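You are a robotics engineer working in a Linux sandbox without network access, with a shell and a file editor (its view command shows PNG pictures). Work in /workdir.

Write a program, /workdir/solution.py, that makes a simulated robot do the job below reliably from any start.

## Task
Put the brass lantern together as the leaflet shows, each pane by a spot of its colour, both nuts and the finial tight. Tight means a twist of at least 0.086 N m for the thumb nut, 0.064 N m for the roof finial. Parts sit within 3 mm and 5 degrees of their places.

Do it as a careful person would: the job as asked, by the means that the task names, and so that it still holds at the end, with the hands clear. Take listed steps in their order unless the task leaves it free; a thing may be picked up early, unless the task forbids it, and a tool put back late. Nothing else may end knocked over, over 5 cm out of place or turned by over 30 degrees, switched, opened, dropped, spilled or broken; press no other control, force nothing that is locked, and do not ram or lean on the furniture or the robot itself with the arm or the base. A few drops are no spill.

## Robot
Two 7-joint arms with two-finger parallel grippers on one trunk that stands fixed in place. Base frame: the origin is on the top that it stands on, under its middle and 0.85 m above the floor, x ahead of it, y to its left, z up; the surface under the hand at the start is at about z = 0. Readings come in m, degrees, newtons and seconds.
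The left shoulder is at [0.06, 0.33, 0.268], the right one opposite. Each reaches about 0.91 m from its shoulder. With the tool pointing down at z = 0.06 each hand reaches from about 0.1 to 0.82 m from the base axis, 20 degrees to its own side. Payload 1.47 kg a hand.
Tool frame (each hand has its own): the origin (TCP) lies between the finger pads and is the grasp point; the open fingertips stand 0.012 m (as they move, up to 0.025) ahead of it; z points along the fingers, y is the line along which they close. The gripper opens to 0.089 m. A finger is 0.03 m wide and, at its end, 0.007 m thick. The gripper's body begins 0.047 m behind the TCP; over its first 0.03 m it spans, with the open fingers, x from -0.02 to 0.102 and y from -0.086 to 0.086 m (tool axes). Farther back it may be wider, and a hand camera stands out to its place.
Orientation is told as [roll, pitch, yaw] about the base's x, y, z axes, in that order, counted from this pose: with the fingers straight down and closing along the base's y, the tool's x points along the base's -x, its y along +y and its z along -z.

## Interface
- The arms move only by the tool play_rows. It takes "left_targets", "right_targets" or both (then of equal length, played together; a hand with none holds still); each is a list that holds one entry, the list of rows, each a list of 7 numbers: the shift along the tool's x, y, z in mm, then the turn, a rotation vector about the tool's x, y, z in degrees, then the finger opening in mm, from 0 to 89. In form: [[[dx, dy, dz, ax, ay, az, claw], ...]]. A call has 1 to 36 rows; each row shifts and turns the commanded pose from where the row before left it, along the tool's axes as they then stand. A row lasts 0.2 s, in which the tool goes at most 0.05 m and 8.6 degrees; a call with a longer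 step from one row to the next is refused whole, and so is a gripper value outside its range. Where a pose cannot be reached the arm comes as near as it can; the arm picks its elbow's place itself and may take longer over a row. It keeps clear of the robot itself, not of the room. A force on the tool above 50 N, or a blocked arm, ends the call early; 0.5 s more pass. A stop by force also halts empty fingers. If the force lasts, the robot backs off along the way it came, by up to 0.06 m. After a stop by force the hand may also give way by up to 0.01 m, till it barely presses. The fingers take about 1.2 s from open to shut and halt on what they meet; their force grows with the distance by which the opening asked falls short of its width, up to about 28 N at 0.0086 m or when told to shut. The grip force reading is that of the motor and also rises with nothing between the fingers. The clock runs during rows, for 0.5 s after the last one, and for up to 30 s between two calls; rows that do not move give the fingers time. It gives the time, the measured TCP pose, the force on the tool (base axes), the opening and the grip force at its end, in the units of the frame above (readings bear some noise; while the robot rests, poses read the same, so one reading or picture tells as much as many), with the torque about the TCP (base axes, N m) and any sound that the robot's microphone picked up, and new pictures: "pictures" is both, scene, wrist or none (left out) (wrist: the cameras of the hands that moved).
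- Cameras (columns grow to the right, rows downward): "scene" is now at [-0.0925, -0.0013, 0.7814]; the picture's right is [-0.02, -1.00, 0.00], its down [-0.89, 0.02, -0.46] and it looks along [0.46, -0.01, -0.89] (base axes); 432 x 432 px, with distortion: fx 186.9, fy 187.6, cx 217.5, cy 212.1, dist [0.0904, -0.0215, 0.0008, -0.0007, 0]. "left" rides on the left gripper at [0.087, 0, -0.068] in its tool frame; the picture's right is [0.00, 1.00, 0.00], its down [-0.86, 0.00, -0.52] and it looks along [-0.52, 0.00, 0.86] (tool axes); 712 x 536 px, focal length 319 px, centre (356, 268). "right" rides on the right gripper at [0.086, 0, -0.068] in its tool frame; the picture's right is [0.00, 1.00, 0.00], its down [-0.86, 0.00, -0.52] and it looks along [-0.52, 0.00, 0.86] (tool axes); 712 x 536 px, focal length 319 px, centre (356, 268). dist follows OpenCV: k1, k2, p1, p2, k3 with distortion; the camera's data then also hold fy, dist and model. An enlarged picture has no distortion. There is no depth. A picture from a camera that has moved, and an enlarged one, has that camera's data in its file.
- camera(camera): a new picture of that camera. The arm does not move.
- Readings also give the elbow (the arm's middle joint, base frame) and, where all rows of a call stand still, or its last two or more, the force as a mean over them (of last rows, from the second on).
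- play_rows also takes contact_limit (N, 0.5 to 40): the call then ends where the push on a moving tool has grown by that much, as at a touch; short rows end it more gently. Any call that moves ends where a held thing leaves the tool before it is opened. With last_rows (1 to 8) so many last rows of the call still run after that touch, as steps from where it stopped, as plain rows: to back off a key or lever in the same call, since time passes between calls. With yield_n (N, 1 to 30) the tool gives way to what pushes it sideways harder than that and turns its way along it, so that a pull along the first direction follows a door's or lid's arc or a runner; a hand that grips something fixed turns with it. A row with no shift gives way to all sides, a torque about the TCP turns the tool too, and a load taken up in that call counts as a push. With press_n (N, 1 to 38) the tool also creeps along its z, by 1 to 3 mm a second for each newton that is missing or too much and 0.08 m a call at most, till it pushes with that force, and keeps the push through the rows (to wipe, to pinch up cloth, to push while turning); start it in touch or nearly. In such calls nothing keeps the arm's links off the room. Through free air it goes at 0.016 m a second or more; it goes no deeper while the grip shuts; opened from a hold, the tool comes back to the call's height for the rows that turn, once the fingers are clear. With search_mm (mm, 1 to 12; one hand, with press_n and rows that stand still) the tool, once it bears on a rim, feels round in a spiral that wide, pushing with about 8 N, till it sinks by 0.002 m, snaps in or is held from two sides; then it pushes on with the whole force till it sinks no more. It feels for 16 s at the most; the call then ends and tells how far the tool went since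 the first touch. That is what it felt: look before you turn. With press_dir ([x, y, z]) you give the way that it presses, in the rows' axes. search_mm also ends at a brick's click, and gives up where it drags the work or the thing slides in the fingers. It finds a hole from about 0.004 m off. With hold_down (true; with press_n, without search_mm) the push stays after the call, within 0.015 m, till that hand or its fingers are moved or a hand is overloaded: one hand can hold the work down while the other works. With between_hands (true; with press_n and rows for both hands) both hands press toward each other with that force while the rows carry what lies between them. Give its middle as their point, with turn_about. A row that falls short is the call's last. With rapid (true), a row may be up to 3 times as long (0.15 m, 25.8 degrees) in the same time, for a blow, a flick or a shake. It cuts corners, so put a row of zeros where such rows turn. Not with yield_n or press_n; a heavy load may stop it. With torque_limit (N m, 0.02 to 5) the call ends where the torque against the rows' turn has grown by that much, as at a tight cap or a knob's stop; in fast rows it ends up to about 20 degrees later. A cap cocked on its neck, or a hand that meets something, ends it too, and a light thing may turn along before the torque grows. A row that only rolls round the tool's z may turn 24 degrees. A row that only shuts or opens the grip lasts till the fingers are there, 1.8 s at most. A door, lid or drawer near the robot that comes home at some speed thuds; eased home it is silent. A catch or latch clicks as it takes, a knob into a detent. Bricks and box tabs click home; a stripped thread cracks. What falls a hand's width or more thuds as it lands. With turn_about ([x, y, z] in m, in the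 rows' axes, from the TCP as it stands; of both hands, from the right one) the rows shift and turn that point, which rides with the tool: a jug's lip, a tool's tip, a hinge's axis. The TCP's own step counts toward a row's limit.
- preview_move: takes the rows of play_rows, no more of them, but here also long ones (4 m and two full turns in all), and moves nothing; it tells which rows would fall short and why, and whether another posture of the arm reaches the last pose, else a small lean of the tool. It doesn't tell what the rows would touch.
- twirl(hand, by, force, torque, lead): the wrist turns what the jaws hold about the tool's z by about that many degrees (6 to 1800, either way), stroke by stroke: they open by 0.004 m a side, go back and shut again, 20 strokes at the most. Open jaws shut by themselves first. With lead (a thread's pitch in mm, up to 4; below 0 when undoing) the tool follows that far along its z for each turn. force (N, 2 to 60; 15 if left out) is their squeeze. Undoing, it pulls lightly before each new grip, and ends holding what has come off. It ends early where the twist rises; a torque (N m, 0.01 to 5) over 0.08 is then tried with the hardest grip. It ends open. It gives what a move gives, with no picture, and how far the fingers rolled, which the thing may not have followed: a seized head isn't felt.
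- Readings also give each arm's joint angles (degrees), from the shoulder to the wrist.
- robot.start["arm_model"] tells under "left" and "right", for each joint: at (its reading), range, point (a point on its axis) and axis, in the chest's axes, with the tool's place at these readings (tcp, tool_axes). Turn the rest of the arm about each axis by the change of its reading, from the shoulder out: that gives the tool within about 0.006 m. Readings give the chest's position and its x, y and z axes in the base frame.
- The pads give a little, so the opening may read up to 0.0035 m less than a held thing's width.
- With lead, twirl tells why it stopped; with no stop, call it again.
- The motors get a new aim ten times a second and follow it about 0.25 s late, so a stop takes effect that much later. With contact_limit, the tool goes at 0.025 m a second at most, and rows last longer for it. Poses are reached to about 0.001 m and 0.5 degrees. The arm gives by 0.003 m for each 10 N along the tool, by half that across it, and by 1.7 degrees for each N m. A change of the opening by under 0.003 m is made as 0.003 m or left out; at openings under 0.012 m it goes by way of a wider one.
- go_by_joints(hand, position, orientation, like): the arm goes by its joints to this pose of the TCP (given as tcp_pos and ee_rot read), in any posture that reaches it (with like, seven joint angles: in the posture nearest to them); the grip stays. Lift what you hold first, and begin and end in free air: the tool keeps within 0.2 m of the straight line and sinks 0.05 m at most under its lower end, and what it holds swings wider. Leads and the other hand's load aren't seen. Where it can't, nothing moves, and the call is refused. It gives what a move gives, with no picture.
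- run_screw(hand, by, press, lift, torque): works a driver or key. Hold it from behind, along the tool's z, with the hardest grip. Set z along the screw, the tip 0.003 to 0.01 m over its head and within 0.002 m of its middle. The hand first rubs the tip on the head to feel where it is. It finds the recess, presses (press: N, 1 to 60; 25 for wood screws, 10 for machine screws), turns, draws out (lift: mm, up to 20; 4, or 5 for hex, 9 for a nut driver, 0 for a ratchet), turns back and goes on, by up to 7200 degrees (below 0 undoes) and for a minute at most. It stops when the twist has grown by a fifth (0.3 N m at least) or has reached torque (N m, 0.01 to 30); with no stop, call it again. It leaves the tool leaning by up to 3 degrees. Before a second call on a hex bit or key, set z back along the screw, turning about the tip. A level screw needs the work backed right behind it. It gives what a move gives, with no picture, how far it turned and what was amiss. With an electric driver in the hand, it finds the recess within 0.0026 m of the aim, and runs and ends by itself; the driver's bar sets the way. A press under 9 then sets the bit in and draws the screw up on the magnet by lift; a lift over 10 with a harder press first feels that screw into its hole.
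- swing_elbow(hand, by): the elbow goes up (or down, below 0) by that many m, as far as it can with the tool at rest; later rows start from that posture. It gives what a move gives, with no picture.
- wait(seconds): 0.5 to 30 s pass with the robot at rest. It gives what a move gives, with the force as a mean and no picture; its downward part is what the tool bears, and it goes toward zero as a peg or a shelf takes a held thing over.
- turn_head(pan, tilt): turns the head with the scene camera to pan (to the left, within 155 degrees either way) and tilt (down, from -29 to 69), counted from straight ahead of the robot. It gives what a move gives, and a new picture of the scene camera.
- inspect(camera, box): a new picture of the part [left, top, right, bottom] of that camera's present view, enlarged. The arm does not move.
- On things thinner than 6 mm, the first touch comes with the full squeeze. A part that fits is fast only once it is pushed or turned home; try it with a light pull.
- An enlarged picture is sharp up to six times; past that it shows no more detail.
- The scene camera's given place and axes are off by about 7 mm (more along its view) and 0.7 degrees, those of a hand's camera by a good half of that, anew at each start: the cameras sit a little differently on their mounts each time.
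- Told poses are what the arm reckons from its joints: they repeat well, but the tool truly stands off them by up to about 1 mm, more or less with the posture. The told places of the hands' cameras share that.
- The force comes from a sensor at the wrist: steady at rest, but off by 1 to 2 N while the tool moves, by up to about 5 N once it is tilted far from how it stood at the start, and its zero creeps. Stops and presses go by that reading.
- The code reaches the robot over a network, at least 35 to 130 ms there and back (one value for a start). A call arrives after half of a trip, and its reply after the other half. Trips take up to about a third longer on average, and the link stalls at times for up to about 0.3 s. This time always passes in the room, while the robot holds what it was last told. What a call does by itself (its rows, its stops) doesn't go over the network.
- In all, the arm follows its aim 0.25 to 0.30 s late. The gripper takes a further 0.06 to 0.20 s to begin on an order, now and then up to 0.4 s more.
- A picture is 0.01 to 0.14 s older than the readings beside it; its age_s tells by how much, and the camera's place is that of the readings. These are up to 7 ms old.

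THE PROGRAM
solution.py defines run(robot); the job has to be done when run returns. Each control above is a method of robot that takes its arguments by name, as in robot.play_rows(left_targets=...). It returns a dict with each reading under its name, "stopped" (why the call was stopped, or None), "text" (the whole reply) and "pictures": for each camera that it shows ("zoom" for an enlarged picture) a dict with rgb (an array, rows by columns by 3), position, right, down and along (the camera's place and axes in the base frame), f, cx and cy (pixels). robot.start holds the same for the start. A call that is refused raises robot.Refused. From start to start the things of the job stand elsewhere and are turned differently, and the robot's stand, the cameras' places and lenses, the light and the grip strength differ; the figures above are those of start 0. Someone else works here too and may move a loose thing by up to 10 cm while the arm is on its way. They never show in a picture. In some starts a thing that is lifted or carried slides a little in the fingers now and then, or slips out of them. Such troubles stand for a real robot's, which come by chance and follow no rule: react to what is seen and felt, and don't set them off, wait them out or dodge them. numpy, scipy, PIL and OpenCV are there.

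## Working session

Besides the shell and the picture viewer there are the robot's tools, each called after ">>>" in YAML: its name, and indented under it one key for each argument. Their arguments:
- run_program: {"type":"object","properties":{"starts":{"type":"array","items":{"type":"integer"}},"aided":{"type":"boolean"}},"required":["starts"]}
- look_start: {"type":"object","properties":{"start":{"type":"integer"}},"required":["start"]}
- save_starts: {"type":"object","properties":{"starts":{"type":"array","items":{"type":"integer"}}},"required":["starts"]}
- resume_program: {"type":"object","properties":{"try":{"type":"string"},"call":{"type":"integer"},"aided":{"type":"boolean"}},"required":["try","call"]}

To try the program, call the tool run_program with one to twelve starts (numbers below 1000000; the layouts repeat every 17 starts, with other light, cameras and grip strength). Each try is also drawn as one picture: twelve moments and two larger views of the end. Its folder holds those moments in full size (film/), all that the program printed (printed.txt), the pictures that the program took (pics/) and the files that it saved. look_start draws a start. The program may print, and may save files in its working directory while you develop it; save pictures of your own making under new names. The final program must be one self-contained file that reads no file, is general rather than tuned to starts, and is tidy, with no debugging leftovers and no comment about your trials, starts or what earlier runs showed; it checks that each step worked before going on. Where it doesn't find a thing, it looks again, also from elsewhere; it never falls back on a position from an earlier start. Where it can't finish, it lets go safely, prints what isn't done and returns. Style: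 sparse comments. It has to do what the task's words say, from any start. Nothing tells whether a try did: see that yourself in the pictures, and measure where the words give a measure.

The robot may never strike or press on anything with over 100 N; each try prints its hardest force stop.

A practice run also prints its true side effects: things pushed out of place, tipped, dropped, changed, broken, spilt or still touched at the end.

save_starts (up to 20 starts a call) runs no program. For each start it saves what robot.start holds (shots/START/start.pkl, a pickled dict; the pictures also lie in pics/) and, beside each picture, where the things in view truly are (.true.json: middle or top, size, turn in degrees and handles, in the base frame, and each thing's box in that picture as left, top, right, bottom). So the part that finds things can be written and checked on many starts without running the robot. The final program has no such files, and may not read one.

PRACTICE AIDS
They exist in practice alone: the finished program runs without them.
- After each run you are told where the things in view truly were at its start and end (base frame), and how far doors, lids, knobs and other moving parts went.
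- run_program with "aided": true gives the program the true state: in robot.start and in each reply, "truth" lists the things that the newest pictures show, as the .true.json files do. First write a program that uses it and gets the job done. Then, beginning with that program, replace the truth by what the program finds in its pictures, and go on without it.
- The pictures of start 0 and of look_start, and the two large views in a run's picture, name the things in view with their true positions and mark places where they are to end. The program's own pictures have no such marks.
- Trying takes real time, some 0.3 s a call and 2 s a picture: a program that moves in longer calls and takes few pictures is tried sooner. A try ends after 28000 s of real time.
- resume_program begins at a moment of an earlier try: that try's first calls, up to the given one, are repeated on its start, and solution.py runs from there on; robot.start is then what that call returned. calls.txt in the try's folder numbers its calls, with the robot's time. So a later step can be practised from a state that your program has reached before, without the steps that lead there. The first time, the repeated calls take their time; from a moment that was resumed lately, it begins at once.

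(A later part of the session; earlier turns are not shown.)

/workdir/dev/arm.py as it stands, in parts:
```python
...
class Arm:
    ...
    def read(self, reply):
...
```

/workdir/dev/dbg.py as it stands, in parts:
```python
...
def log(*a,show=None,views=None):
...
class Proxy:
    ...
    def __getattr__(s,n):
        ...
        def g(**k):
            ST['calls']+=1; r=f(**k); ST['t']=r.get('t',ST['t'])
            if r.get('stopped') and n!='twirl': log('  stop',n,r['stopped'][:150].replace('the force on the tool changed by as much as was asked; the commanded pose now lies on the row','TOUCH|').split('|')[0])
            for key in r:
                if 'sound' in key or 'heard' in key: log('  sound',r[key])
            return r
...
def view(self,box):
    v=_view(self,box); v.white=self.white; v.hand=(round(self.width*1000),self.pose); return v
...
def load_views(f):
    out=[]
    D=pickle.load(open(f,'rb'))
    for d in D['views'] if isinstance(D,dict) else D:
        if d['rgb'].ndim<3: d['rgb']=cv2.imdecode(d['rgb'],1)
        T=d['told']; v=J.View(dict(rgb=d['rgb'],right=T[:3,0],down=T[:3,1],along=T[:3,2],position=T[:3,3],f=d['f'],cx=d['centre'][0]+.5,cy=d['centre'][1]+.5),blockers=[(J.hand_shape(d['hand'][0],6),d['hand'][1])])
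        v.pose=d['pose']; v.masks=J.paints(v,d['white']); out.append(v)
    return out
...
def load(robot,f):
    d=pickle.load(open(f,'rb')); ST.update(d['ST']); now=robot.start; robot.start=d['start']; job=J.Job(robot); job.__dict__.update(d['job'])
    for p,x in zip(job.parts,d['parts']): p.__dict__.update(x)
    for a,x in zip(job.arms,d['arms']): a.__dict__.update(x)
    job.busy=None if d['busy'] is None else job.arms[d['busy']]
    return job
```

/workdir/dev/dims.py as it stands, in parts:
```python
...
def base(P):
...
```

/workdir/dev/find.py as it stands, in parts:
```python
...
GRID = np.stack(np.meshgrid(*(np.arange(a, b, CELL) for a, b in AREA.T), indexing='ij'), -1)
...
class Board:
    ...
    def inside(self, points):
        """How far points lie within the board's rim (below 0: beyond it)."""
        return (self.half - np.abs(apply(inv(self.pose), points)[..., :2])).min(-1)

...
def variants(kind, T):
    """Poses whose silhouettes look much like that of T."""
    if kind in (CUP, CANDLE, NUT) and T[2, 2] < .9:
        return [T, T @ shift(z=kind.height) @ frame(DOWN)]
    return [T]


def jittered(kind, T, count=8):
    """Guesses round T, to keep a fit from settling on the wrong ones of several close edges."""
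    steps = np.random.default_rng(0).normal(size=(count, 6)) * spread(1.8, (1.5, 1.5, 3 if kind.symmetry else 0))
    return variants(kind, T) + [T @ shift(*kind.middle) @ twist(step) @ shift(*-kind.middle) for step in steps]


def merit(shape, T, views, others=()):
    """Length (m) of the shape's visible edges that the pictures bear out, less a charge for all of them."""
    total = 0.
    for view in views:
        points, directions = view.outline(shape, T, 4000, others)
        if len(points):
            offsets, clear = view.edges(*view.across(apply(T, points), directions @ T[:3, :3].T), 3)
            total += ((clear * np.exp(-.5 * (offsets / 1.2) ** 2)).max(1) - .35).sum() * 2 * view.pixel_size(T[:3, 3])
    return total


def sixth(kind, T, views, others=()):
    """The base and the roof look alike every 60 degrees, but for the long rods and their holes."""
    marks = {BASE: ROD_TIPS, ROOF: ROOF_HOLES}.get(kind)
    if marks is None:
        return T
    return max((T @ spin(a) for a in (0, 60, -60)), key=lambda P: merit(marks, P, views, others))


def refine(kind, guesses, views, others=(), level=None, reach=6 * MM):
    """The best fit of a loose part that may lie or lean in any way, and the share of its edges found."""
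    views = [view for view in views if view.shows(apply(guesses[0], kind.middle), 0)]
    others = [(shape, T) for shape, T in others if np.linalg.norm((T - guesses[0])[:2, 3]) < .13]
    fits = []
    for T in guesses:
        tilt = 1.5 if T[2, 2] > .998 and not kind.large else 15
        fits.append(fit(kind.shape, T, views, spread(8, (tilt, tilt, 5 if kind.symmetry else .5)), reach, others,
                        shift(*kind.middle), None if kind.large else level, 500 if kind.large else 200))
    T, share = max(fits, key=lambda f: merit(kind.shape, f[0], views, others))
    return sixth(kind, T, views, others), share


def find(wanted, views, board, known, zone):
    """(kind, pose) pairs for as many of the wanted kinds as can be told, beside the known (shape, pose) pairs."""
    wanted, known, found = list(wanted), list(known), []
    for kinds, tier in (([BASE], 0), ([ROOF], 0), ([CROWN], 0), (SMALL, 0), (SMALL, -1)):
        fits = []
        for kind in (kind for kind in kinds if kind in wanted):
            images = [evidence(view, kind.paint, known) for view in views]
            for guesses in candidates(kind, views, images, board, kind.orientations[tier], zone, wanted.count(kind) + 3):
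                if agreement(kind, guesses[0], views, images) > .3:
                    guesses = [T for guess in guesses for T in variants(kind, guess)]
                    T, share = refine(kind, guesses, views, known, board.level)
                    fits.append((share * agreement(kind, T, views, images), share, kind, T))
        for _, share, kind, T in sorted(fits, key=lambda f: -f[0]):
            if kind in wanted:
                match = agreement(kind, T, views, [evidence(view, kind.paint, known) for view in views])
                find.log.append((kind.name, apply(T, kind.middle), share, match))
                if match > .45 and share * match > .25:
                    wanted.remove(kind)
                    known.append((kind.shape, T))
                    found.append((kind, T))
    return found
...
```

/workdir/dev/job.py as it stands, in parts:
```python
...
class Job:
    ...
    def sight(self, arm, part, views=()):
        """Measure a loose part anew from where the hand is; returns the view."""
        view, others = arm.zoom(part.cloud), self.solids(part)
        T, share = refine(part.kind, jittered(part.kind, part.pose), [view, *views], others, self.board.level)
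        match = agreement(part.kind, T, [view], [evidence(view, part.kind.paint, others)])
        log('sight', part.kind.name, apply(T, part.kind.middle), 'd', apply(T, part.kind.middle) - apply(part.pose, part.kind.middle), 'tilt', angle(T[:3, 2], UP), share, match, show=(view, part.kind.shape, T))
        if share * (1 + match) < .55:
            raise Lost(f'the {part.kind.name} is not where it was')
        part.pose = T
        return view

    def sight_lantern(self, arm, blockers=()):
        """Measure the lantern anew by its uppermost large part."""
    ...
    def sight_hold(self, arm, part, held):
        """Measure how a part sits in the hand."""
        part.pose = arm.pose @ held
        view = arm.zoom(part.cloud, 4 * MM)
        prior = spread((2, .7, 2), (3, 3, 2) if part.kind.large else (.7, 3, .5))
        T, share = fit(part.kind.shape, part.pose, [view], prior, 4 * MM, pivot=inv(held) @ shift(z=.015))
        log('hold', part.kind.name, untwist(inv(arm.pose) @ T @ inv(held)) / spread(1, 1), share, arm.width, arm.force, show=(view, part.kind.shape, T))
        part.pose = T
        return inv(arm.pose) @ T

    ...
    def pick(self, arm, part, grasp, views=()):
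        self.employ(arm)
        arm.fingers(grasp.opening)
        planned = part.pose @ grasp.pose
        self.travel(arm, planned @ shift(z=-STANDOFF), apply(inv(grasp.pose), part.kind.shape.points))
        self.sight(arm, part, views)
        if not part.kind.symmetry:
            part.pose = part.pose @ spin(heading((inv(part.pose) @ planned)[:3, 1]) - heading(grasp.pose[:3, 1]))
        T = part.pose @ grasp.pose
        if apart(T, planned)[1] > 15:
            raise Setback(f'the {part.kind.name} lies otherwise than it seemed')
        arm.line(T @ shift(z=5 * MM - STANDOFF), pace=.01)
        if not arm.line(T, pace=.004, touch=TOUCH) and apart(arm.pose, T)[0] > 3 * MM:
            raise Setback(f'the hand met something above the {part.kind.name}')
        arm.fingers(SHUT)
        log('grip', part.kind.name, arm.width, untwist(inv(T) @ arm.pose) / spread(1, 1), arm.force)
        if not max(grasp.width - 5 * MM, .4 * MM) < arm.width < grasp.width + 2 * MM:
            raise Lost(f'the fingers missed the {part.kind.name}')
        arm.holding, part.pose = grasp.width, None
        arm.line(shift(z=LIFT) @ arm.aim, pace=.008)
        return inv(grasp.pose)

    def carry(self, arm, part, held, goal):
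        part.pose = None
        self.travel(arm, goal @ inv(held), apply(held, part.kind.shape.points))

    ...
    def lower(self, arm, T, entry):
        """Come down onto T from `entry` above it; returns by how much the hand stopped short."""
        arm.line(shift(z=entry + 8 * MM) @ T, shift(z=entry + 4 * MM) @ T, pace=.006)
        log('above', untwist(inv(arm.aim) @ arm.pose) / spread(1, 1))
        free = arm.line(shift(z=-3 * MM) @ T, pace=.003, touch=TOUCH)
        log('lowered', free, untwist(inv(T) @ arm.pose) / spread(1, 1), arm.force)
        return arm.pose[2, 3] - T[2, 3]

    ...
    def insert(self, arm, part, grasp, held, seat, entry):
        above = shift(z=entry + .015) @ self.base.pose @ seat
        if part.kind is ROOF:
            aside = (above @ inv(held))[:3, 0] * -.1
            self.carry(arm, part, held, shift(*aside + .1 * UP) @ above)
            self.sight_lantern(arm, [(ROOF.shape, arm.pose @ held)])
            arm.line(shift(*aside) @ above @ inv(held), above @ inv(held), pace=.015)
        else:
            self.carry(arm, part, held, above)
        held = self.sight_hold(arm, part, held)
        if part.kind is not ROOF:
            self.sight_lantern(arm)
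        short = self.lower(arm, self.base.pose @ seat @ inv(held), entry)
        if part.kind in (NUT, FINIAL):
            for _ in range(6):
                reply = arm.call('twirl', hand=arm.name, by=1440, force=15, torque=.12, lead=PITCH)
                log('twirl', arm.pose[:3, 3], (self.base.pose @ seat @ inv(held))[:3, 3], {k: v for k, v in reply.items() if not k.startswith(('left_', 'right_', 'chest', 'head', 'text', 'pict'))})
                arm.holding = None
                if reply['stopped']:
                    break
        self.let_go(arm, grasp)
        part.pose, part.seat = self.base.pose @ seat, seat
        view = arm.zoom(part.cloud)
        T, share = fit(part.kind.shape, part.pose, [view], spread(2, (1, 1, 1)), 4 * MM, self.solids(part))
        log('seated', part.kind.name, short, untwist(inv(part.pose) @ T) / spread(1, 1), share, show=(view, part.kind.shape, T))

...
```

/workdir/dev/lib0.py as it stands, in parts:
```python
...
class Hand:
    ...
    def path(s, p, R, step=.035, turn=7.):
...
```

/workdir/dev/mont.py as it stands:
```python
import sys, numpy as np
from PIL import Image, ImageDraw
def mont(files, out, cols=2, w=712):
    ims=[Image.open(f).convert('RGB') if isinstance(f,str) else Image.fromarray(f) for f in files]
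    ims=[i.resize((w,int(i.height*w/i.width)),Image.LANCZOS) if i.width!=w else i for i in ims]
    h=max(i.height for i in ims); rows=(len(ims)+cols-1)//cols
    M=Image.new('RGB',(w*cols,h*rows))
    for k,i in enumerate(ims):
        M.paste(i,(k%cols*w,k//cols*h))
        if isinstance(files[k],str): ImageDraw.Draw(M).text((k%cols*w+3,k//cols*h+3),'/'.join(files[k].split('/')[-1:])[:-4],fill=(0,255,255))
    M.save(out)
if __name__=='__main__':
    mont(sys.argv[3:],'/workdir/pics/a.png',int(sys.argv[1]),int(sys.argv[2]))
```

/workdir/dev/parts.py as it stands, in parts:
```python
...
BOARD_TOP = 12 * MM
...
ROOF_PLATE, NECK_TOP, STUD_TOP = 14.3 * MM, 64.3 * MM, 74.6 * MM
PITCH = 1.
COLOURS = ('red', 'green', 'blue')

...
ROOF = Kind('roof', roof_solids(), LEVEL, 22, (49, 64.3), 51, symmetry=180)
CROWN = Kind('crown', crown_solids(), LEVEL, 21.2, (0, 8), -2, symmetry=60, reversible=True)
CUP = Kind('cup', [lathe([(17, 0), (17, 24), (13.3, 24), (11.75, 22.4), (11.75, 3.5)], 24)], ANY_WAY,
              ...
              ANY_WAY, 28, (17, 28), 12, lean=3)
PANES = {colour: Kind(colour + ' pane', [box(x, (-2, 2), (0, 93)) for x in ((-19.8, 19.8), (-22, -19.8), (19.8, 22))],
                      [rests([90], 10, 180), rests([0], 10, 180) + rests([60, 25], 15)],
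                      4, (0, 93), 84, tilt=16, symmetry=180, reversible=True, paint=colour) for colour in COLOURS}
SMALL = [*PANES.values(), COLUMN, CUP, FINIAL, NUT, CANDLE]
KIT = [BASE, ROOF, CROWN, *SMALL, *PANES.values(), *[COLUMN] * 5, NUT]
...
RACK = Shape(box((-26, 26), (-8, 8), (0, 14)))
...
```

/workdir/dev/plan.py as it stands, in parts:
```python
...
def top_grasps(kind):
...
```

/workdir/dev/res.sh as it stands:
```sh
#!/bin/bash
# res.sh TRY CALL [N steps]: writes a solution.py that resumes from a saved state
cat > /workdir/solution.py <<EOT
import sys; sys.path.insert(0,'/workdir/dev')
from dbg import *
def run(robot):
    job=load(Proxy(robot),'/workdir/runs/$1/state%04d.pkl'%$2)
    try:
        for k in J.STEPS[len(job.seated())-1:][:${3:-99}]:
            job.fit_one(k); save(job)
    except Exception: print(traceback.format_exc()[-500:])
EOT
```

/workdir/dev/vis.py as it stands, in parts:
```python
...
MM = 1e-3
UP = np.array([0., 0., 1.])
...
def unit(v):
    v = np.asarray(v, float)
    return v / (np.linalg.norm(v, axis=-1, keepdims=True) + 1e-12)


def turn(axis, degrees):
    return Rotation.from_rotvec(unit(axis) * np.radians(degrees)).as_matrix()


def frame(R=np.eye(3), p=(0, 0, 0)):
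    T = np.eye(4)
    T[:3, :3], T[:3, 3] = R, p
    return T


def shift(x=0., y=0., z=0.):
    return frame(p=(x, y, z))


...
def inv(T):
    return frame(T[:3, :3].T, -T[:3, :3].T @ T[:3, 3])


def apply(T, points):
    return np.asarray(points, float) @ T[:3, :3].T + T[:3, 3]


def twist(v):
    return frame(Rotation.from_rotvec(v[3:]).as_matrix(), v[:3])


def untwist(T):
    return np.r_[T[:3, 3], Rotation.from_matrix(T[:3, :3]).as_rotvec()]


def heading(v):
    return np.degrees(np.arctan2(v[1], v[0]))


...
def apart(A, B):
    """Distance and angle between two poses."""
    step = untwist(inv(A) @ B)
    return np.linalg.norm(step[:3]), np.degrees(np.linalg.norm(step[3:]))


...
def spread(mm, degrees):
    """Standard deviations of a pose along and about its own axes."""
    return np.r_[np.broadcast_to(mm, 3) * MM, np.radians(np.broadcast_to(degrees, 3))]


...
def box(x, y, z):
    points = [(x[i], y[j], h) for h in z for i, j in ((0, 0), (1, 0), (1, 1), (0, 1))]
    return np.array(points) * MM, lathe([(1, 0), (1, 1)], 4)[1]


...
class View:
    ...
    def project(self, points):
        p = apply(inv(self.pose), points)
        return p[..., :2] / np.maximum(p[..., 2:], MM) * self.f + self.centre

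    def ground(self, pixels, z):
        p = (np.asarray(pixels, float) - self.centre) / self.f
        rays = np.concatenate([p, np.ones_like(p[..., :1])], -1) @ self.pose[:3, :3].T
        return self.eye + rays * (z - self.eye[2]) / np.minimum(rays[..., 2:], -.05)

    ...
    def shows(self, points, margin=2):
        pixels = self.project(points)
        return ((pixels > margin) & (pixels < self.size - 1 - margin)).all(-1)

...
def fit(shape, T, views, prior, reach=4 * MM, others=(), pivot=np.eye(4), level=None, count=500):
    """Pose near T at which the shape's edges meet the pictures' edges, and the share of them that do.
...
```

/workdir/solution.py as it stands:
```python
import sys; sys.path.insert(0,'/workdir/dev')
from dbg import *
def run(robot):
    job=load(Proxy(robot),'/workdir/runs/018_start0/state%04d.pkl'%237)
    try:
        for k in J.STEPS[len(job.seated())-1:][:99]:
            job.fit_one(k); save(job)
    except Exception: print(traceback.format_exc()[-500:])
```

View /workdir/pics/a.png

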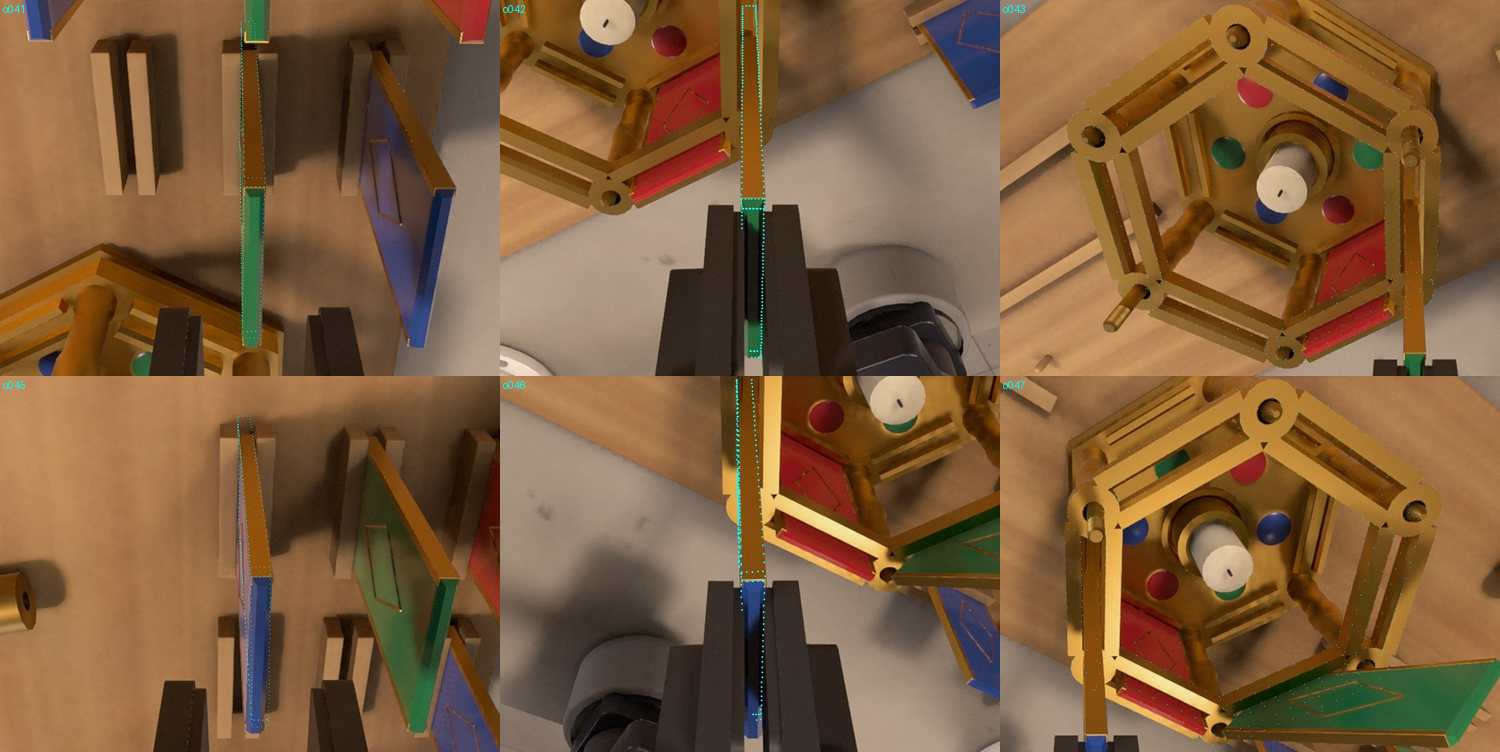

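```bash
cd /workdir/dev
python - <<'EOF'
s=open('find.py').read()
a=s.index("def jittered"); b=s.index("def merit")
s=s[:a]+s[b:]
a=s.index("def refine"); b=s.index("def find(")
s=s[:a]+'''def racked(kind, T):
    return kind in PANES.values() and abs(T[2, 2]) > .99


def refine(kind, guesses, views, others=(), level=None, restarts=0):
    """The best fit of a loose part that may lie or lean in any way, and the share of its edges found."""
    views = [view for view in views if view.shows(apply(guesses[0], kind.middle), 0)]
    others = [(shape, T) for shape, T in others if np.linalg.norm((T - guesses[0])[:2, 3]) < .13]
    fits = []
    for T in guesses:
        tilt = 1.5 if T[2, 2] > .998 and not kind.large else 15
        prior, pivot, around = spread(8, (tilt, tilt, 5 if kind.symmetry else .5)), shift(*kind.middle), others
        if racked(kind, T):
            prior, pivot, around = spread((8, 8, .01), (2, .01, 5)), np.eye(4), [*others, (RACK, T)]
        steps = np.random.default_rng(0).normal(size=(restarts, 6)) * np.minimum(prior, spread(1.8, 2.5))
        for start in (T, *(T @ pivot @ twist(step) @ inv(pivot) for step in steps)):
            P, share = fit(kind.shape, start, views, prior, 6 * MM, around, pivot, None if kind.large else level,
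                           500 if kind.large else 200)
            fits.append((merit(kind.shape, P, views, around), share, len(fits), P))
    _, share, _, T = max(fits)
    return sixth(kind, T, views, others), share


def pane_ends(kind, T, view, prior, foot=True):
    """Correct a pane seen edge-on within its own plane, by the ends of its coloured top edge and by its foot."""
    T = T @ shift(z=kind.height)
    eye, brass = apply(inv(T), view.eye), view.masks['brass'].astype(np.float32)
    marks = [((x * GLASS, 0, 0), (x, 0, 0), view.masks[kind.paint] - brass) for x in (1, -1)]
    marks += [((np.sign(eye[0]) * PANE_HALF, 0, -kind.height), -3 * UP, brass)] * foot
    rows = [np.c_[np.diag(1 / prior), np.zeros(6)]]
    for point, way, image in marks:
        line = point + np.outer(np.arange(-60, 61) * .2 * MM, way)
        at = view.project(apply(T, line + np.array([[[0, y * MM, 0]] for y in (-1, 0, 1)]))).astype(np.float32)
        profile = cv2.remap(image, at[..., 0], at[..., 1], cv2.INTER_LINEAR, borderMode=cv2.BORDER_REPLICATE).mean(0)
        drop = np.convolve(profile, np.sign(np.arange(-8, 9)) / 8, 'valid')
        if drop.max() > .6:
            seen = line[drop.argmax() + 8]
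            normal = unit(np.cross(seen - eye, [0, 1, 0]))
            rows.append(np.r_[normal, np.cross(point, normal), normal @ (seen - point)] / (.2 * MM))
    rows = np.vstack(rows)
    log('marks', len(rows) - 6, rows[6:, 6] * .2)
    return T @ twist(np.linalg.lstsq(rows[:, :6], rows[:, 6], rcond=None)[0]) @ shift(z=-kind.height)


'''+s[b:]
open('find.py','w').write(s)
s=open('parts.py').read()
s=s.replace("PITCH = 1.\n","PANE_HALF, GLASS = 22 * MM, 19.8 * MM\nPITCH = 1.\n").replace("(0, 8), -2, symmetry","(0, 8), 0, symmetry").replace("(0, 93), 84, tilt","(0, 93), 82, tilt")
open('parts.py','w').write(s)
s=open('job.py').read()
s=s.replace("jittered(part.kind, part.pose), [view, *views], others, self.board.level)","variants(part.kind, part.pose), [view, *views], others, self.board.level, 5)\n        if racked(part.kind, T):\n            T = pane_ends(part.kind, T, view, spread((8, .01, .01), .01), foot=False)")
s=s.replace("""        T, share = fit(part.kind.shape, part.pose, [view], prior, 4 * MM, pivot=inv(held) @ shift(z=.015))
""","""        T = part.pose
        if part.kind in PANES.values():
            T, prior = pane_ends(part.kind, T, view, spread((3, .01, 3), (.01, 3, .01))), spread((.01, 1, .01), (.4, .01, .4))
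        T, share = fit(part.kind.shape, T, [view], prior, 3 * MM, pivot=inv(held) @ shift(z=.015))
""")
open('job.py','w').write(s)
EOF
cat > t_pane2.py <<'EOF'
from dbg import *
from job import *
import glob
class Fake:
    Refused=Exception; start=None
for run,sh in (('017_start0',0),('017_start6',0),('013_start1',None),('013_start3',.05)):
    job=load(Fake(),sorted(glob.glob(f'../runs/{run}/state*.pkl'))[0]); views=load_views(glob.glob(f'../runs/{run}/views*.pkl')[0])
    zone = job.board.inside(np.dstack([GRID, GRID[..., 0]])) > -.02
    known=[(p.kind.shape,p.pose) for p in job.parts if p.pose is not None and p.kind not in PANES.values()]
    find.log.clear()
    r=find([*PANES.values()]*2,views,job.board,known,zone)
    print(run)
    for k,T in r: print('  ',k.name,T[:3,3],apply(T,[0,0,.093]),round(heading(T[:3,0])%180,1))
    print([(round(l[2],2),round(l[3],2)) for l in find.log])
EOF
python t_pane2.py | sed 's/np.float64//g'
```

```text
017_start0
   blue pane [ 0.1966 -0.1225  0.012 ] [ 0.1977 -0.1225  0.105 ] 91.2
   green pane [ 0.235  -0.1223  0.012 ] [ 0.2397 -0.1223  0.1049] 89.8
   blue pane [ 0.2763 -0.1989  0.012 ] [ 0.278  -0.1989  0.105 ] 91.4
   red pane [ 0.1987 -0.1972  0.012 ] [ 0.1989 -0.1972  0.105 ] 92.0
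   green pane [ 0.2383 -0.1973  0.012 ] [ 0.2384 -0.1973  0.105 ] 91.6
   red pane [ 0.2733 -0.1221  0.012 ] [ 0.2784 -0.1218  0.1049] 98.1
[((0.58), (0.82)), ((0.55), (0.0)), ((0.56), (0.78)), ((0.58), (0.75)), ((0.52), (0.76)), ((0.52), (0.0)), ((0.49), (0.75)), ((0.46), (0.74))]
017_start6
   blue pane [ 0.2773 -0.1938  0.012 ] [ 0.2803 -0.1938  0.105 ] 89.8
   green pane [ 0.2369 -0.1939  0.012 ] [ 0.2407 -0.1943  0.1049] 89.8
   red pane [ 0.1964 -0.1941  0.012 ] [ 0.2008 -0.1945  0.1049] 90.1
   blue pane [ 0.1978 -0.1198  0.012 ] [ 0.2011 -0.1198  0.1049] 89.9
   green pane [ 0.238  -0.1196  0.012 ] [ 0.2408 -0.1196  0.105 ] 89.9
   red pane [ 0.2784 -0.1191  0.012 ] [ 0.2807 -0.1191  0.105 ] 89.6
[((0.76), (0.82)), ((0.76), (0.0)), ((0.73), (0.86)), ((0.68), (0.82)), ((0.66), (0.83)), ((0.67), (0.82)), ((0.67), (0.78))]
013_start1
   red pane [ 0.1821 -0.2943  0.012 ] [ 0.1851 -0.2951  0.1049] 81.7
   blue pane [ 0.1852 -0.2204  0.012 ] [ 0.1882 -0.2204  0.105 ] 89.4
   red pane [ 0.2657 -0.2235  0.012 ] [ 0.2681 -0.2235  0.105 ] 89.8
   green pane [ 0.2261 -0.2212  0.012 ] [ 0.228  -0.2212  0.105 ] 89.4
   green pane [ 0.2226 -0.2953  0.012 ] [ 0.225  -0.2957  0.105 ] 82.4
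   blue pane [ 0.2629 -0.2963  0.012 ] [ 0.2666 -0.2964  0.1049] 86.1
[((0.67), (0.81)), ((0.65), (0.82)), ((0.64), (0.0)), ((0.64), (0.76)), ((0.64), (0.76)), ((0.6), (0.8)), ((0.6), (0.72))]
013_start3
   blue pane [ 0.1975 -0.0705  0.012 ] [ 0.2006 -0.0705  0.1049] 89.8
   green pane [ 0.2375 -0.1448  0.012 ] [ 0.2403 -0.1449  0.105 ] 89.5
   red pane [ 0.1975 -0.1454  0.012 ] [ 0.2005 -0.1454  0.105 ] 89.7
   blue pane [ 0.2763 -0.1426  0.012 ] [ 0.2799 -0.1426  0.1049] 89.6
   green pane [ 0.2377 -0.0707  0.012 ] [ 0.2403 -0.0705  0.105 ] 89.8
[((0.69), (0.82)), ((0.72), (0.78)), ((0.71), (0.0)), ((0.67), (0.8)), ((0.7), (0.76)), ((0.65), (0.0)), ((0.69), (0.78)), ((0.39), (0.0))]
```

```bash
cd /workdir/dev; python - <<'EOF'
s=open('find.py').read()
s=s.replace("""                    wanted.remove(kind)
                    known.append""","""                    if racked(kind, T):
                        T = refine(kind, [T], views, known, board.level, 10)[0]
                    wanted.remove(kind)
                    known.append""")
open('find.py','w').write(s)
EOF
time python t_pane2.py | grep -v float64
cat > t_pane3.py <<'EOF'
from dbg import *
from job import *
K={k.name:k for k in KIT}
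os.chdir('/workdir/pics')
for n in (37,41,45,49):
    f=f'../runs/019_start0/o{n:03d}.pkl'; D=pickle.load(open(f,'rb')); view=load_views(f)[0]; kind=K[D['what'][1]]
    mine=min((b for b in D['before'] if b[0]==kind.name),key=lambda b:apart(b[1],D['T'])[0])
    others=[(K[b[0]].shape,b[1]) for b in D['before'] if b is not mine]
    T=mine[1]; T=frame(turn(UP,heading(T[:3,0])),np.r_[apply(T,kind.middle)[:2],BOARD_TOP])
    T,share=refine(kind,[T],[view],others,None,5)
    T = pane_ends(kind, T, view, spread((8, .01, .01), .01), foot=False)
    log('sight',kind.name,T[:3,3],apply(T,[0,0,.093]),heading(T[:3,0]),share,show=(view,kind.shape,T))
for n in (38,42,46):
    f=f'../runs/019_start0/o{n:03d}.pkl'; D=pickle.load(open(f,'rb')); view=load_views(f)[0]; kind=K[D['what'][1]]
    hand=view.blockers[0][1]; T0=hand@inv(top_grasps(kind)[0].pose); held=inv(hand)@T0
    T, prior = pane_ends(kind, T0, view, spread((3, .01, 3), (.01, 3, .01))), spread((.01, 1, .01), (.4, .01, .4))
    T, share = fit(kind.shape, T, [view], prior, 3 * MM, pivot=inv(held) @ shift(z=.015))
    log('hold',kind.name,untwist(inv(hand) @ T @ inv(held)) / spread(1, 1),share,show=(view,kind.shape,T))
EOF
sed -i 's/v.masks=J.paints(v,d\[.white.\]); out/v.masks=J.paints(v,d["white"]); v.white=d["white"]; v.hand=d["hand"]; out/' dbg.py; python t_pane3.py; cd ..; python dev/mont.py 4 420 pics/o00[1-7].jpg
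```

```text
017_start0
   blue pane [ 0.1966 -0.1226  0.012 ] [ 0.1977 -0.1225  0.105 ] 91.2
   green pane [ 0.235  -0.1223  0.012 ] [ 0.2396 -0.1223  0.1049] 89.8
   blue pane [ 0.2763 -0.1989  0.012 ] [ 0.278  -0.1989  0.105 ] 91.4
   red pane [ 0.1988 -0.1972  0.0121] [ 0.1989 -0.1972  0.1051] 92.2
   green pane [ 0.2359 -0.1976  0.0121] [ 0.2406 -0.1973  0.105 ] 91.0
   red pane [ 0.2751 -0.1202  0.012 ] [ 0.278  -0.1201  0.1049] 98.6
017_start6
   blue pane [ 0.2773 -0.1937  0.0121] [ 0.2803 -0.1937  0.1051] 89.8
   green pane [ 0.237 -0.194  0.012] [ 0.2407 -0.1943  0.1049] 89.8
   red pane [ 0.198  -0.1949  0.0119] [ 0.2008 -0.1953  0.1049] 88.8
   blue pane [ 0.1978 -0.1198  0.012 ] [ 0.2011 -0.1198  0.1049] 89.9
   green pane [ 0.238  -0.1196  0.012 ] [ 0.2409 -0.1197  0.105 ] 89.9
   red pane [ 0.2784 -0.1191  0.0121] [ 0.2807 -0.1191  0.105 ] 89.6
013_start1
   red pane [ 0.1855 -0.2946  0.012 ] [ 0.1872 -0.2951  0.1049] 89.3
   blue pane [ 0.1851 -0.2204  0.012 ] [ 0.1882 -0.2204  0.105 ] 89.4
   red pane [ 0.2657 -0.2233  0.012 ] [ 0.2681 -0.2234  0.105 ] 89.8
   green pane [ 0.2262 -0.2211  0.0121] [ 0.228  -0.2211  0.1051] 89.2
   green pane [ 0.2256 -0.2954  0.0119] [ 0.2271 -0.2957  0.1049] 89.3
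   blue pane [ 0.2653 -0.2959  0.0117] [ 0.2667 -0.2961  0.1047] 88.8
013_start3
   blue pane [ 0.1974 -0.0704  0.012 ] [ 0.2006 -0.0705  0.105 ] 89.7
   green pane [ 0.2375 -0.1449  0.012 ] [ 0.2403 -0.1449  0.105 ] 89.5
   red pane [ 0.1975 -0.1454  0.012 ] [ 0.2005 -0.1454  0.105 ] 89.7
   blue pane [ 0.2763 -0.1426  0.012 ] [ 0.2799 -0.1426  0.1049] 89.7
   green pane [ 0.2377 -0.0707  0.0119] [ 0.2402 -0.0705  0.1049] 89.8
0/0 marks 2 [1.7 -1.8] 
0/0 sight red pane [0.2772 -0.1203 0.0120] [0.2775 -0.1203 0.1050] 89.71 0.6184 #1
0/0 marks 2 [1.8 -1.7] 
0/0 sight green pane [0.2366 -0.1200 0.0120] [0.2375 -0.1200 0.1050] 90.08 0.5699 #2
0/0 marks 2 [1.6 -1.9] 
0/0 sight blue pane [0.2775 -0.1951 0.0120] [0.2779 -0.1951 0.1050] 89.75 0.6523 #3
0/0 marks 2 [2.2 -1.7] 
0/0 sight red pane [0.1975 -0.1945 0.0118] [0.1978 -0.1944 0.1048] 90.21 0.4852 #4
0/0 marks 2 [-0.5 -3.5] 
0/0 hold red pane [4.3 0.2 -0.1 -0.3 -4.6 -0.3] 0.6021 #5
0/0 marks 2 [0.5 -2.3] 
0/0 hold green pane [3.4 -1.3 -0.7 -0.5 -4.4 -0.0] 0.6051 #6
0/0 marks 2 [1.1 -2.0] 
0/0 hold blue pane [3.3 -1.5 -1.1 0.2 -4.8 0.1] 0.6202 #7
real	0m16.908s
user	0m16.747s
sys	0m0.160s
```

View /workdir/pics/a.png

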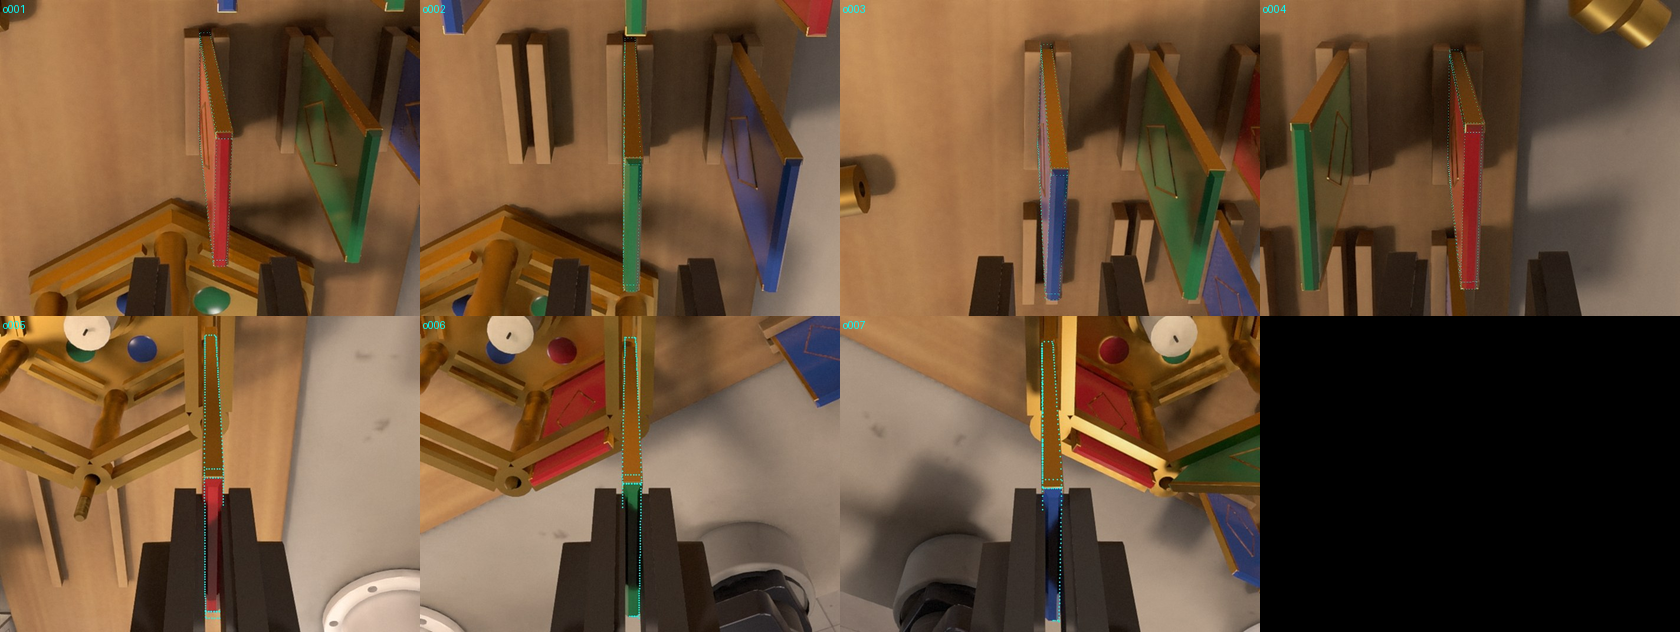

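```bash
cd /workdir/dev; python - <<'EOF'
s=open('parts.py').read()
s=s.replace("PANE_HALF, GLASS = 22 * MM, 19.8 * MM\n","PANE_HALF = 21.9 * MM\n")
s=s.replace("[box(x, (-2, 2), (0, 93)) for x in ((-19.8, 19.8), (-22, -19.8), (19.8, 22))]","[box((-22, 22), (-2, 2), (0, 93))]")
open('parts.py','w').write(s)
s=open('find.py').read()
s=s.replace("x * GLASS","x * PANE_HALF")
open('find.py','w').write(s)
EOF
python t_pane2.py | grep -v float64; python t_pane3.py
```

```text
017_start0
   red pane [ 0.1958 -0.1961  0.0119] [ 0.1985 -0.1964  0.1048] 92.4
   green pane [ 0.2364 -0.1955  0.012 ] [ 0.2381 -0.1955  0.105 ] 92.1
   green pane [ 0.2353 -0.1221  0.012 ] [ 0.2398 -0.1221  0.1049] 88.8
   red pane [ 0.2768 -0.1212  0.0119] [ 0.2798 -0.1212  0.1049] 90.0
   blue pane [ 0.2763 -0.1983  0.012 ] [ 0.2778 -0.1984  0.105 ] 91.0
   blue pane [ 0.1966 -0.1224  0.012 ] [ 0.197  -0.1224  0.105 ] 91.1
017_start6
   blue pane [ 0.2771 -0.1939  0.0119] [ 0.2803 -0.194   0.1049] 89.4
   green pane [ 0.2367 -0.194   0.0119] [ 0.2407 -0.1944  0.1048] 90.4
   green pane [ 0.2377 -0.1197  0.012 ] [ 0.2409 -0.1197  0.1049] 90.1
   red pane [ 0.2782 -0.1199  0.0119] [ 0.2807 -0.1199  0.1049] 89.6
   blue pane [ 0.1975 -0.1206  0.012 ] [ 0.2012 -0.1206  0.1049] 89.8
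   red pane [ 0.1951 -0.1932  0.012 ] [ 0.2004 -0.1937  0.1048] 92.2
013_start1
   blue pane [ 0.1835 -0.2214  0.0119] [ 0.1881 -0.2214  0.1048] 88.4
   red pane [ 0.2656 -0.2225  0.012 ] [ 0.268  -0.2225  0.105 ] 89.6
   red pane [ 0.1855 -0.2945  0.0119] [ 0.1872 -0.2952  0.1049] 88.6
   green pane [ 0.2255 -0.2952  0.0117] [ 0.227  -0.2958  0.1047] 88.7
   green pane [ 0.2257 -0.221   0.012 ] [ 0.228  -0.2211  0.105 ] 88.5
   blue pane [ 0.265  -0.2977  0.012 ] [ 0.2666 -0.2978  0.105 ] 88.8
013_start3
   green pane [ 0.2374 -0.1456  0.012 ] [ 0.2403 -0.1456  0.105 ] 89.6
   blue pane [ 0.2765 -0.145   0.012 ] [ 0.2799 -0.145   0.1049] 89.9
   blue pane [ 0.1973 -0.0706  0.0119] [ 0.2006 -0.0706  0.1048] 89.9
   green pane [ 0.2375 -0.0706  0.012 ] [ 0.2403 -0.0706  0.1049] 90.0
   red pane [ 0.1975 -0.1462  0.012 ] [ 0.2006 -0.1462  0.105 ] 89.7
0/0 marks 2 [0.1562 0.1809] 
0/0 sight red pane [0.2773 -0.1199 0.0120] [0.2774 -0.1199 0.1050] 90.1 0.5443 #1
0/0 marks 2 [0.2936 0.1739] 
0/0 sight green pane [0.2364 -0.1196 0.0120] [0.2375 -0.1196 0.1050] 89.95 0.5278 #2
0/0 marks 2 [0.1441 0.0000] 
0/0 sight blue pane [0.2774 -0.1947 0.0120] [0.2777 -0.1947 0.1050] 89.58 0.5525 #3
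0/0 marks 2 [0.1707 0.1914] 
0/0 sight red pane [0.1970 -0.1943 0.0118] [0.1976 -0.1942 0.1048] 89.61 0.483 #4
0/0 marks 2 [-1.7 -1.7] 
0/0 hold red pane [1.2 0.3 1.2 -0.2 -0.0 -0.2] 0.6466 #5
0/0 marks 2 [-0.7153 -0.7768] 
0/0 hold green pane [0.6 -1.2 0.5 -0.3 -0.1 -0.0] 0.5945 #6
0/0 marks 2 [-0.1178 -0.4622] 
0/0 hold blue pane [0.5 -1.4 0.1 0.2 -0.5 -0.1] 0.5216 #7
```

```bash
cd /workdir/dev; python - <<'EOF'
s=open('parts.py').read()
s=s.replace("PANE_HALF = 21.9 * MM\n","PANE_HALF = 22 * MM\n")
open('parts.py','w').write(s)
s=open('job.py').read()
a=s.index("        above = shift(z=entry + .015)"); b=s.index("        short = self.lower(")
s=s[:a]+'''        above = shift(z=entry + .015) @ self.base.pose @ seat
        if part.kind is ROOF:
            aside = shift(*(above @ inv(held))[:3, 0] * -.1)
            self.carry(arm, part, held, shift(z=.1) @ aside @ above)
            self.sight_lantern(arm, [(ROOF.shape, arm.pose @ held)])
            arm.line(aside @ above @ inv(held), above @ inv(held), pace=.015)
            held = self.sight_hold(arm, part, held)
        else:
            outward = .5 * (above - self.base.pose)[:2, 3] * (part.kind in PANES.values())
            self.carry(arm, part, held, shift(*outward) @ above)
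            held = self.sight_hold(arm, part, held)
            arm.line(above @ inv(held), pace=.01)
            self.sight_lantern(arm)
'''+s[b:]
s=s.replace("        log('above', untwist(inv(arm.aim) @ arm.pose) / spread(1, 1))\n","")
open('job.py','w').write(s)
s=open('dbg.py').read()
s=s.replace("            if r.get('stopped') and n!='twirl':","            if r.get('stopped') and n!='twirl' and 'changed by as much as was asked' not in r['stopped']:")
open('dbg.py','w').write(s)
EOF
cd ..; python - <<'EOF'
import pickle,sys
sys.path.insert(0,'/workdir/dev')
from dbg import *
from job import *
f='/workdir/runs/018_start0/state0237.pkl'; d=pickle.load(open(f,'rb'))
for k,p in zip(KIT,d['parts']):
    if k in PANES.values(): T=p['pose']; p['pose']=frame(turn(UP,heading(T[:3,0])),np.r_[apply(T,k.middle)[:2],BOARD_TOP])
pickle.dump(d,open(f,'wb'))
EOF
dev/res.sh 018_start0 237
```

```text
(no output)
```

>>> resume_program:
  try: "018_start0"
  call: 237

```text
start 0: the program ran to its end; ended at 677 s after 140 calls; force stops 0; side effects: none; picture: runs/020_start0/film.png
truly, at the start (base frame, m): lantern base middle [0.292, 0.015, 0.075], turned -90.0 degrees; candle cup middle [0.212, 0.14, 0.024], turned -90.0 degrees; short candle middle [0.362, 0.338, 0.037], turned 38.0 degrees; lantern column middle [0.207, 0.345, 0.05], turned -90.0 degrees; lantern column middle [0.207, 0.3, 0.05], turned -90.0 degrees; lantern column middle [0.207, 0.255, 0.05], turned -90.0 degrees; lantern column middle [0.257, 0.345, 0.05], turned -90.0 degrees; lantern column middle [0.257, 0.3, 0.05], turned -90.0 degrees; lantern column middle [0.257, 0.255, 0.05], turned -90.0 degrees; slotted crown middle [0.332, 0.19, 0.024], turned -90.0 degrees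; red pane middle [0.198, -0.195, 0.059], turned -90.0 degrees; green pane middle [0.238, -0.12, 0.059], turned -90.0 degrees; blue pane middle [0.278, -0.195, 0.059], turned -90.0 degrees; red pane middle [0.278, -0.12, 0.059], turned -90.0 degrees; green pane middle [0.238, -0.195, 0.059], turned -90.0 degrees; blue pane middle [0.198, -0.12, 0.059], turned -90.0 degrees
truly, at the end (base frame, m): lantern base middle [0.292, 0.015, 0.075], turned -90.0 degrees; candle cup middle [0.292, 0.014, 0.04], turned -66.0 degrees; short candle middle [0.292, 0.013, 0.057], turned 40.0 degrees; lantern column middle [0.293, -0.051, 0.066], turned -161.0 degrees; lantern column middle [0.292, 0.081, 0.066], turned -135.0 degrees; lantern column middle [0.234, 0.048, 0.066], turned -112.0 degrees; lantern column middle [0.349, 0.048, 0.066], turned -175.0 degrees; lantern column middle [0.349, -0.018, 0.066], turned 49.0 degrees; lantern column middle [0.235, -0.018, 0.066], turned -26.0 degrees; slotted crown middle [0.292, 0.014, 0.107], turned 90.0 degrees; red pane middle [0.35, 0.015, 0.075], turned -90.0 degrees; green pane middle [0.263, -0.036, 0.075], turned -30.0 degrees; blue pane middle [0.264, 0.064, 0.075], turned 30.0 degrees; red pane middle [0.234, 0.014, 0.075], turned -90.0 degrees; green pane middle [0.321, 0.063, 0.075], turned 150.0 degrees; blue pane middle [0.319, -0.035, 0.075], turned -150.0 degrees
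 0.0062 -0.0002] tilt 0.3933 0.4302 0.8477 #49
312/562 grip red pane 0.0044 [-0.1 -0.3 -0.8 -0.0 -0.0 -0.2] [-0.2000 -0.6000 0.0000] 
318/569 marks 3 [-0.7974 -0.1887 0.6805] 
318/569 hold red pane [-1.1 -0.1 1.9 0.5 -0.3 0.0] 0.5344 0.0044 [0.3000 -0.7000 -0.4000] #50
320/571 lantern crown [0.2912 0.0149 0.1047] d [0.3 -0.2 0.7 -0.0 -0.0 0.2] 0.5737 #51
322/579 lowered False [-1.8 0.3 2.2 0.3 0.2 0.2] [1.1 -0.7 0.6] 
325/582 seated red pane -0.002599 [0.7 0.4 -2.2 0.0 -0.2 0.9] 0.4652 #52
325/582 SAVED 9.11 
325/582 plan seat green pane left 90.98 -29.49 tilt 0.0001146 
331/594 marks 2 [0.0000 0.1755] 
331/594 sight green pane [0.2373 -0.1944 0.0585] d [-0.0010 0.0028 0.0000] tilt 0.2617 0.5521 0.8162 #53
334/600 grip green pane 0.0044 [0.1 -0.1 -1.1 0.2 0.0 -0.1] [-0.1000 -0.9000 0.2000] 
340/609 marks 3 [-1.3 -2.0 -0.2] 
340/609 hold green pane [1.7 0.9 1.0 0.4 -1.1 -0.1] 0.4835 0.0044 [0.1 -1.0 -0.5] #54
342/611 lantern crown [0.2915 0.0150 0.1039] d [-0.4 0.1 -0.7 -0.1 0.1 -0.5] 0.6257 #55
344/619 lowered False [-1.8 0.1 0.1 0.2 -0.1 0.1] [-0.1000 -0.7000 0.2000] 
347/622 seated green pane -9.532e-05 [-2.8 -0.7 2.0 -0.1 1.1 -0.2] 0.6314 #56
347/622 SAVED 11.38 
347/622 plan seat blue pane left 90.79 30 tilt 0.0001146 
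353/634 marks 2 [0.1482 -0.1750] 
353/634 sight blue pane [0.1969 -0.1199 0.0585] d [-0.0003 0.0027 0.0000] tilt 0.1663 0.5248 0.831 #57
356/640 grip blue pane 0.0044 [-0.4 -0.2 0.3 0.2 -0.1 0.2] [0.2000 -0.7000 -0.2000] 
362/648 marks 3 [0.1 -0.5 1.1] 
362/648 hold blue pane [0.5 1.3 0.1 0.6 -1.0 0.2] 0.5582 0.0044 [0.1 -1.0 -0.7] #58
364/649 lantern crown [0.2916 0.0149 0.1039] d [-0.1 0.1 -0.0 0.1 0.0 0.0] 0.6367 #59
366/657 lowered False [-1.1 0.4 -0.6 0.1 -0.2 -0.2] [0.0000 -0.6000 0.1000] 
369/660 seated blue pane 0.0006233 [-0.9 0.5 -1.4 -0.2 0.9 -0.8] 0.4703 #60
369/660 SAVED 13.35 
369/660 plan seat roof right -92.26 -14.99 tilt 0.0001146 
377/676 sight roof [0.3832 -0.3174 0.0458] d [0.0031 0.0025 -0.0024] tilt 8.243 0.06245 0.2937 #61
  ~~~~~~~~~~~~^^^^^^
  File "/workdir/dev/job.py", line 356, in advance
    return self.insert(arm, part, grasp, self.pick(arm, part, grasp, views), seat, entry)
                                         ~~~~~~~~~^^^^^^^^^^^^^^^^^^^^^^^^^
  File "/workdir/dev/job.py", line 238, in pick
    self.sight(arm, part, views)
    ~~~~~~~~~~^^^^^^^^^^^^^^^^^^
  File "/workdir/dev/job.py", line 202, in sight
    raise Lost(f'the {part.kind.name} is not where it was')
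job.Lost: the roof is not where it was
```

```bash
cd /workdir; grep -E "hold|lowered|marks 3" runs/020_start0/printed.txt | cut -c1-120; python dev/mont.py 2 712 runs/020_start0/o0{61,54}.jpg
```

```text
252/460 marks 3 [0.1 -0.3 1.1] 
252/460 hold red pane [0.2 0.7 0.2 0.7 -0.8 0.5] 0.5935 0.0044 [-0.1000 -0.4000 -0.6000] #38
256/470 lowered False [-0.6 0.5 -0.6 -0.1 0.1 -0.1] [0.5000 -0.2000 0.6000] 
274/497 marks 3 [1.1 0.8 2.4] 
274/497 hold green pane [-1.0 -0.6 -0.1 0.3 -0.9 0.6] 0.5283 0.0044 [0.1000 -0.8000 -0.9000] #42
278/507 lowered False [1.4 0.0 -0.1 0.2 -0.2 0.1] [0.4000 -0.4000 0.3000] 
296/533 marks 3 [-0.2355 -0.7725 0.6576] 
296/533 hold blue pane [0.7 -1.1 0.3 0.1 -0.9 0.8] 0.5677 0.0044 [-0.1000 -0.6000 -0.9000] #46
300/543 lowered False [1.0 0.4 0.1 -0.0 -0.2 0.2] [0.2000 -0.6000 0.2000] 
318/569 marks 3 [-0.7974 -0.1887 0.6805] 
318/569 hold red pane [-1.1 -0.1 1.9 0.5 -0.3 0.0] 0.5344 0.0044 [0.3000 -0.7000 -0.4000] #50
322/579 lowered False [-1.8 0.3 2.2 0.3 0.2 0.2] [1.1 -0.7 0.6] 
340/609 marks 3 [-1.3 -2.0 -0.2] 
340/609 hold green pane [1.7 0.9 1.0 0.4 -1.1 -0.1] 0.4835 0.0044 [0.1 -1.0 -0.5] #54
344/619 lowered False [-1.8 0.1 0.1 0.2 -0.1 0.1] [-0.1000 -0.7000 0.2000] 
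362/648 marks 3 [0.1 -0.5 1.1] 
362/648 hold blue pane [0.5 1.3 0.1 0.6 -1.0 0.2] 0.5582 0.0044 [0.1 -1.0 -0.7] #58
366/657 lowered False [-1.1 0.4 -0.6 0.1 -0.2 -0.2] [0.0000 -0.6000 0.1000] 
```

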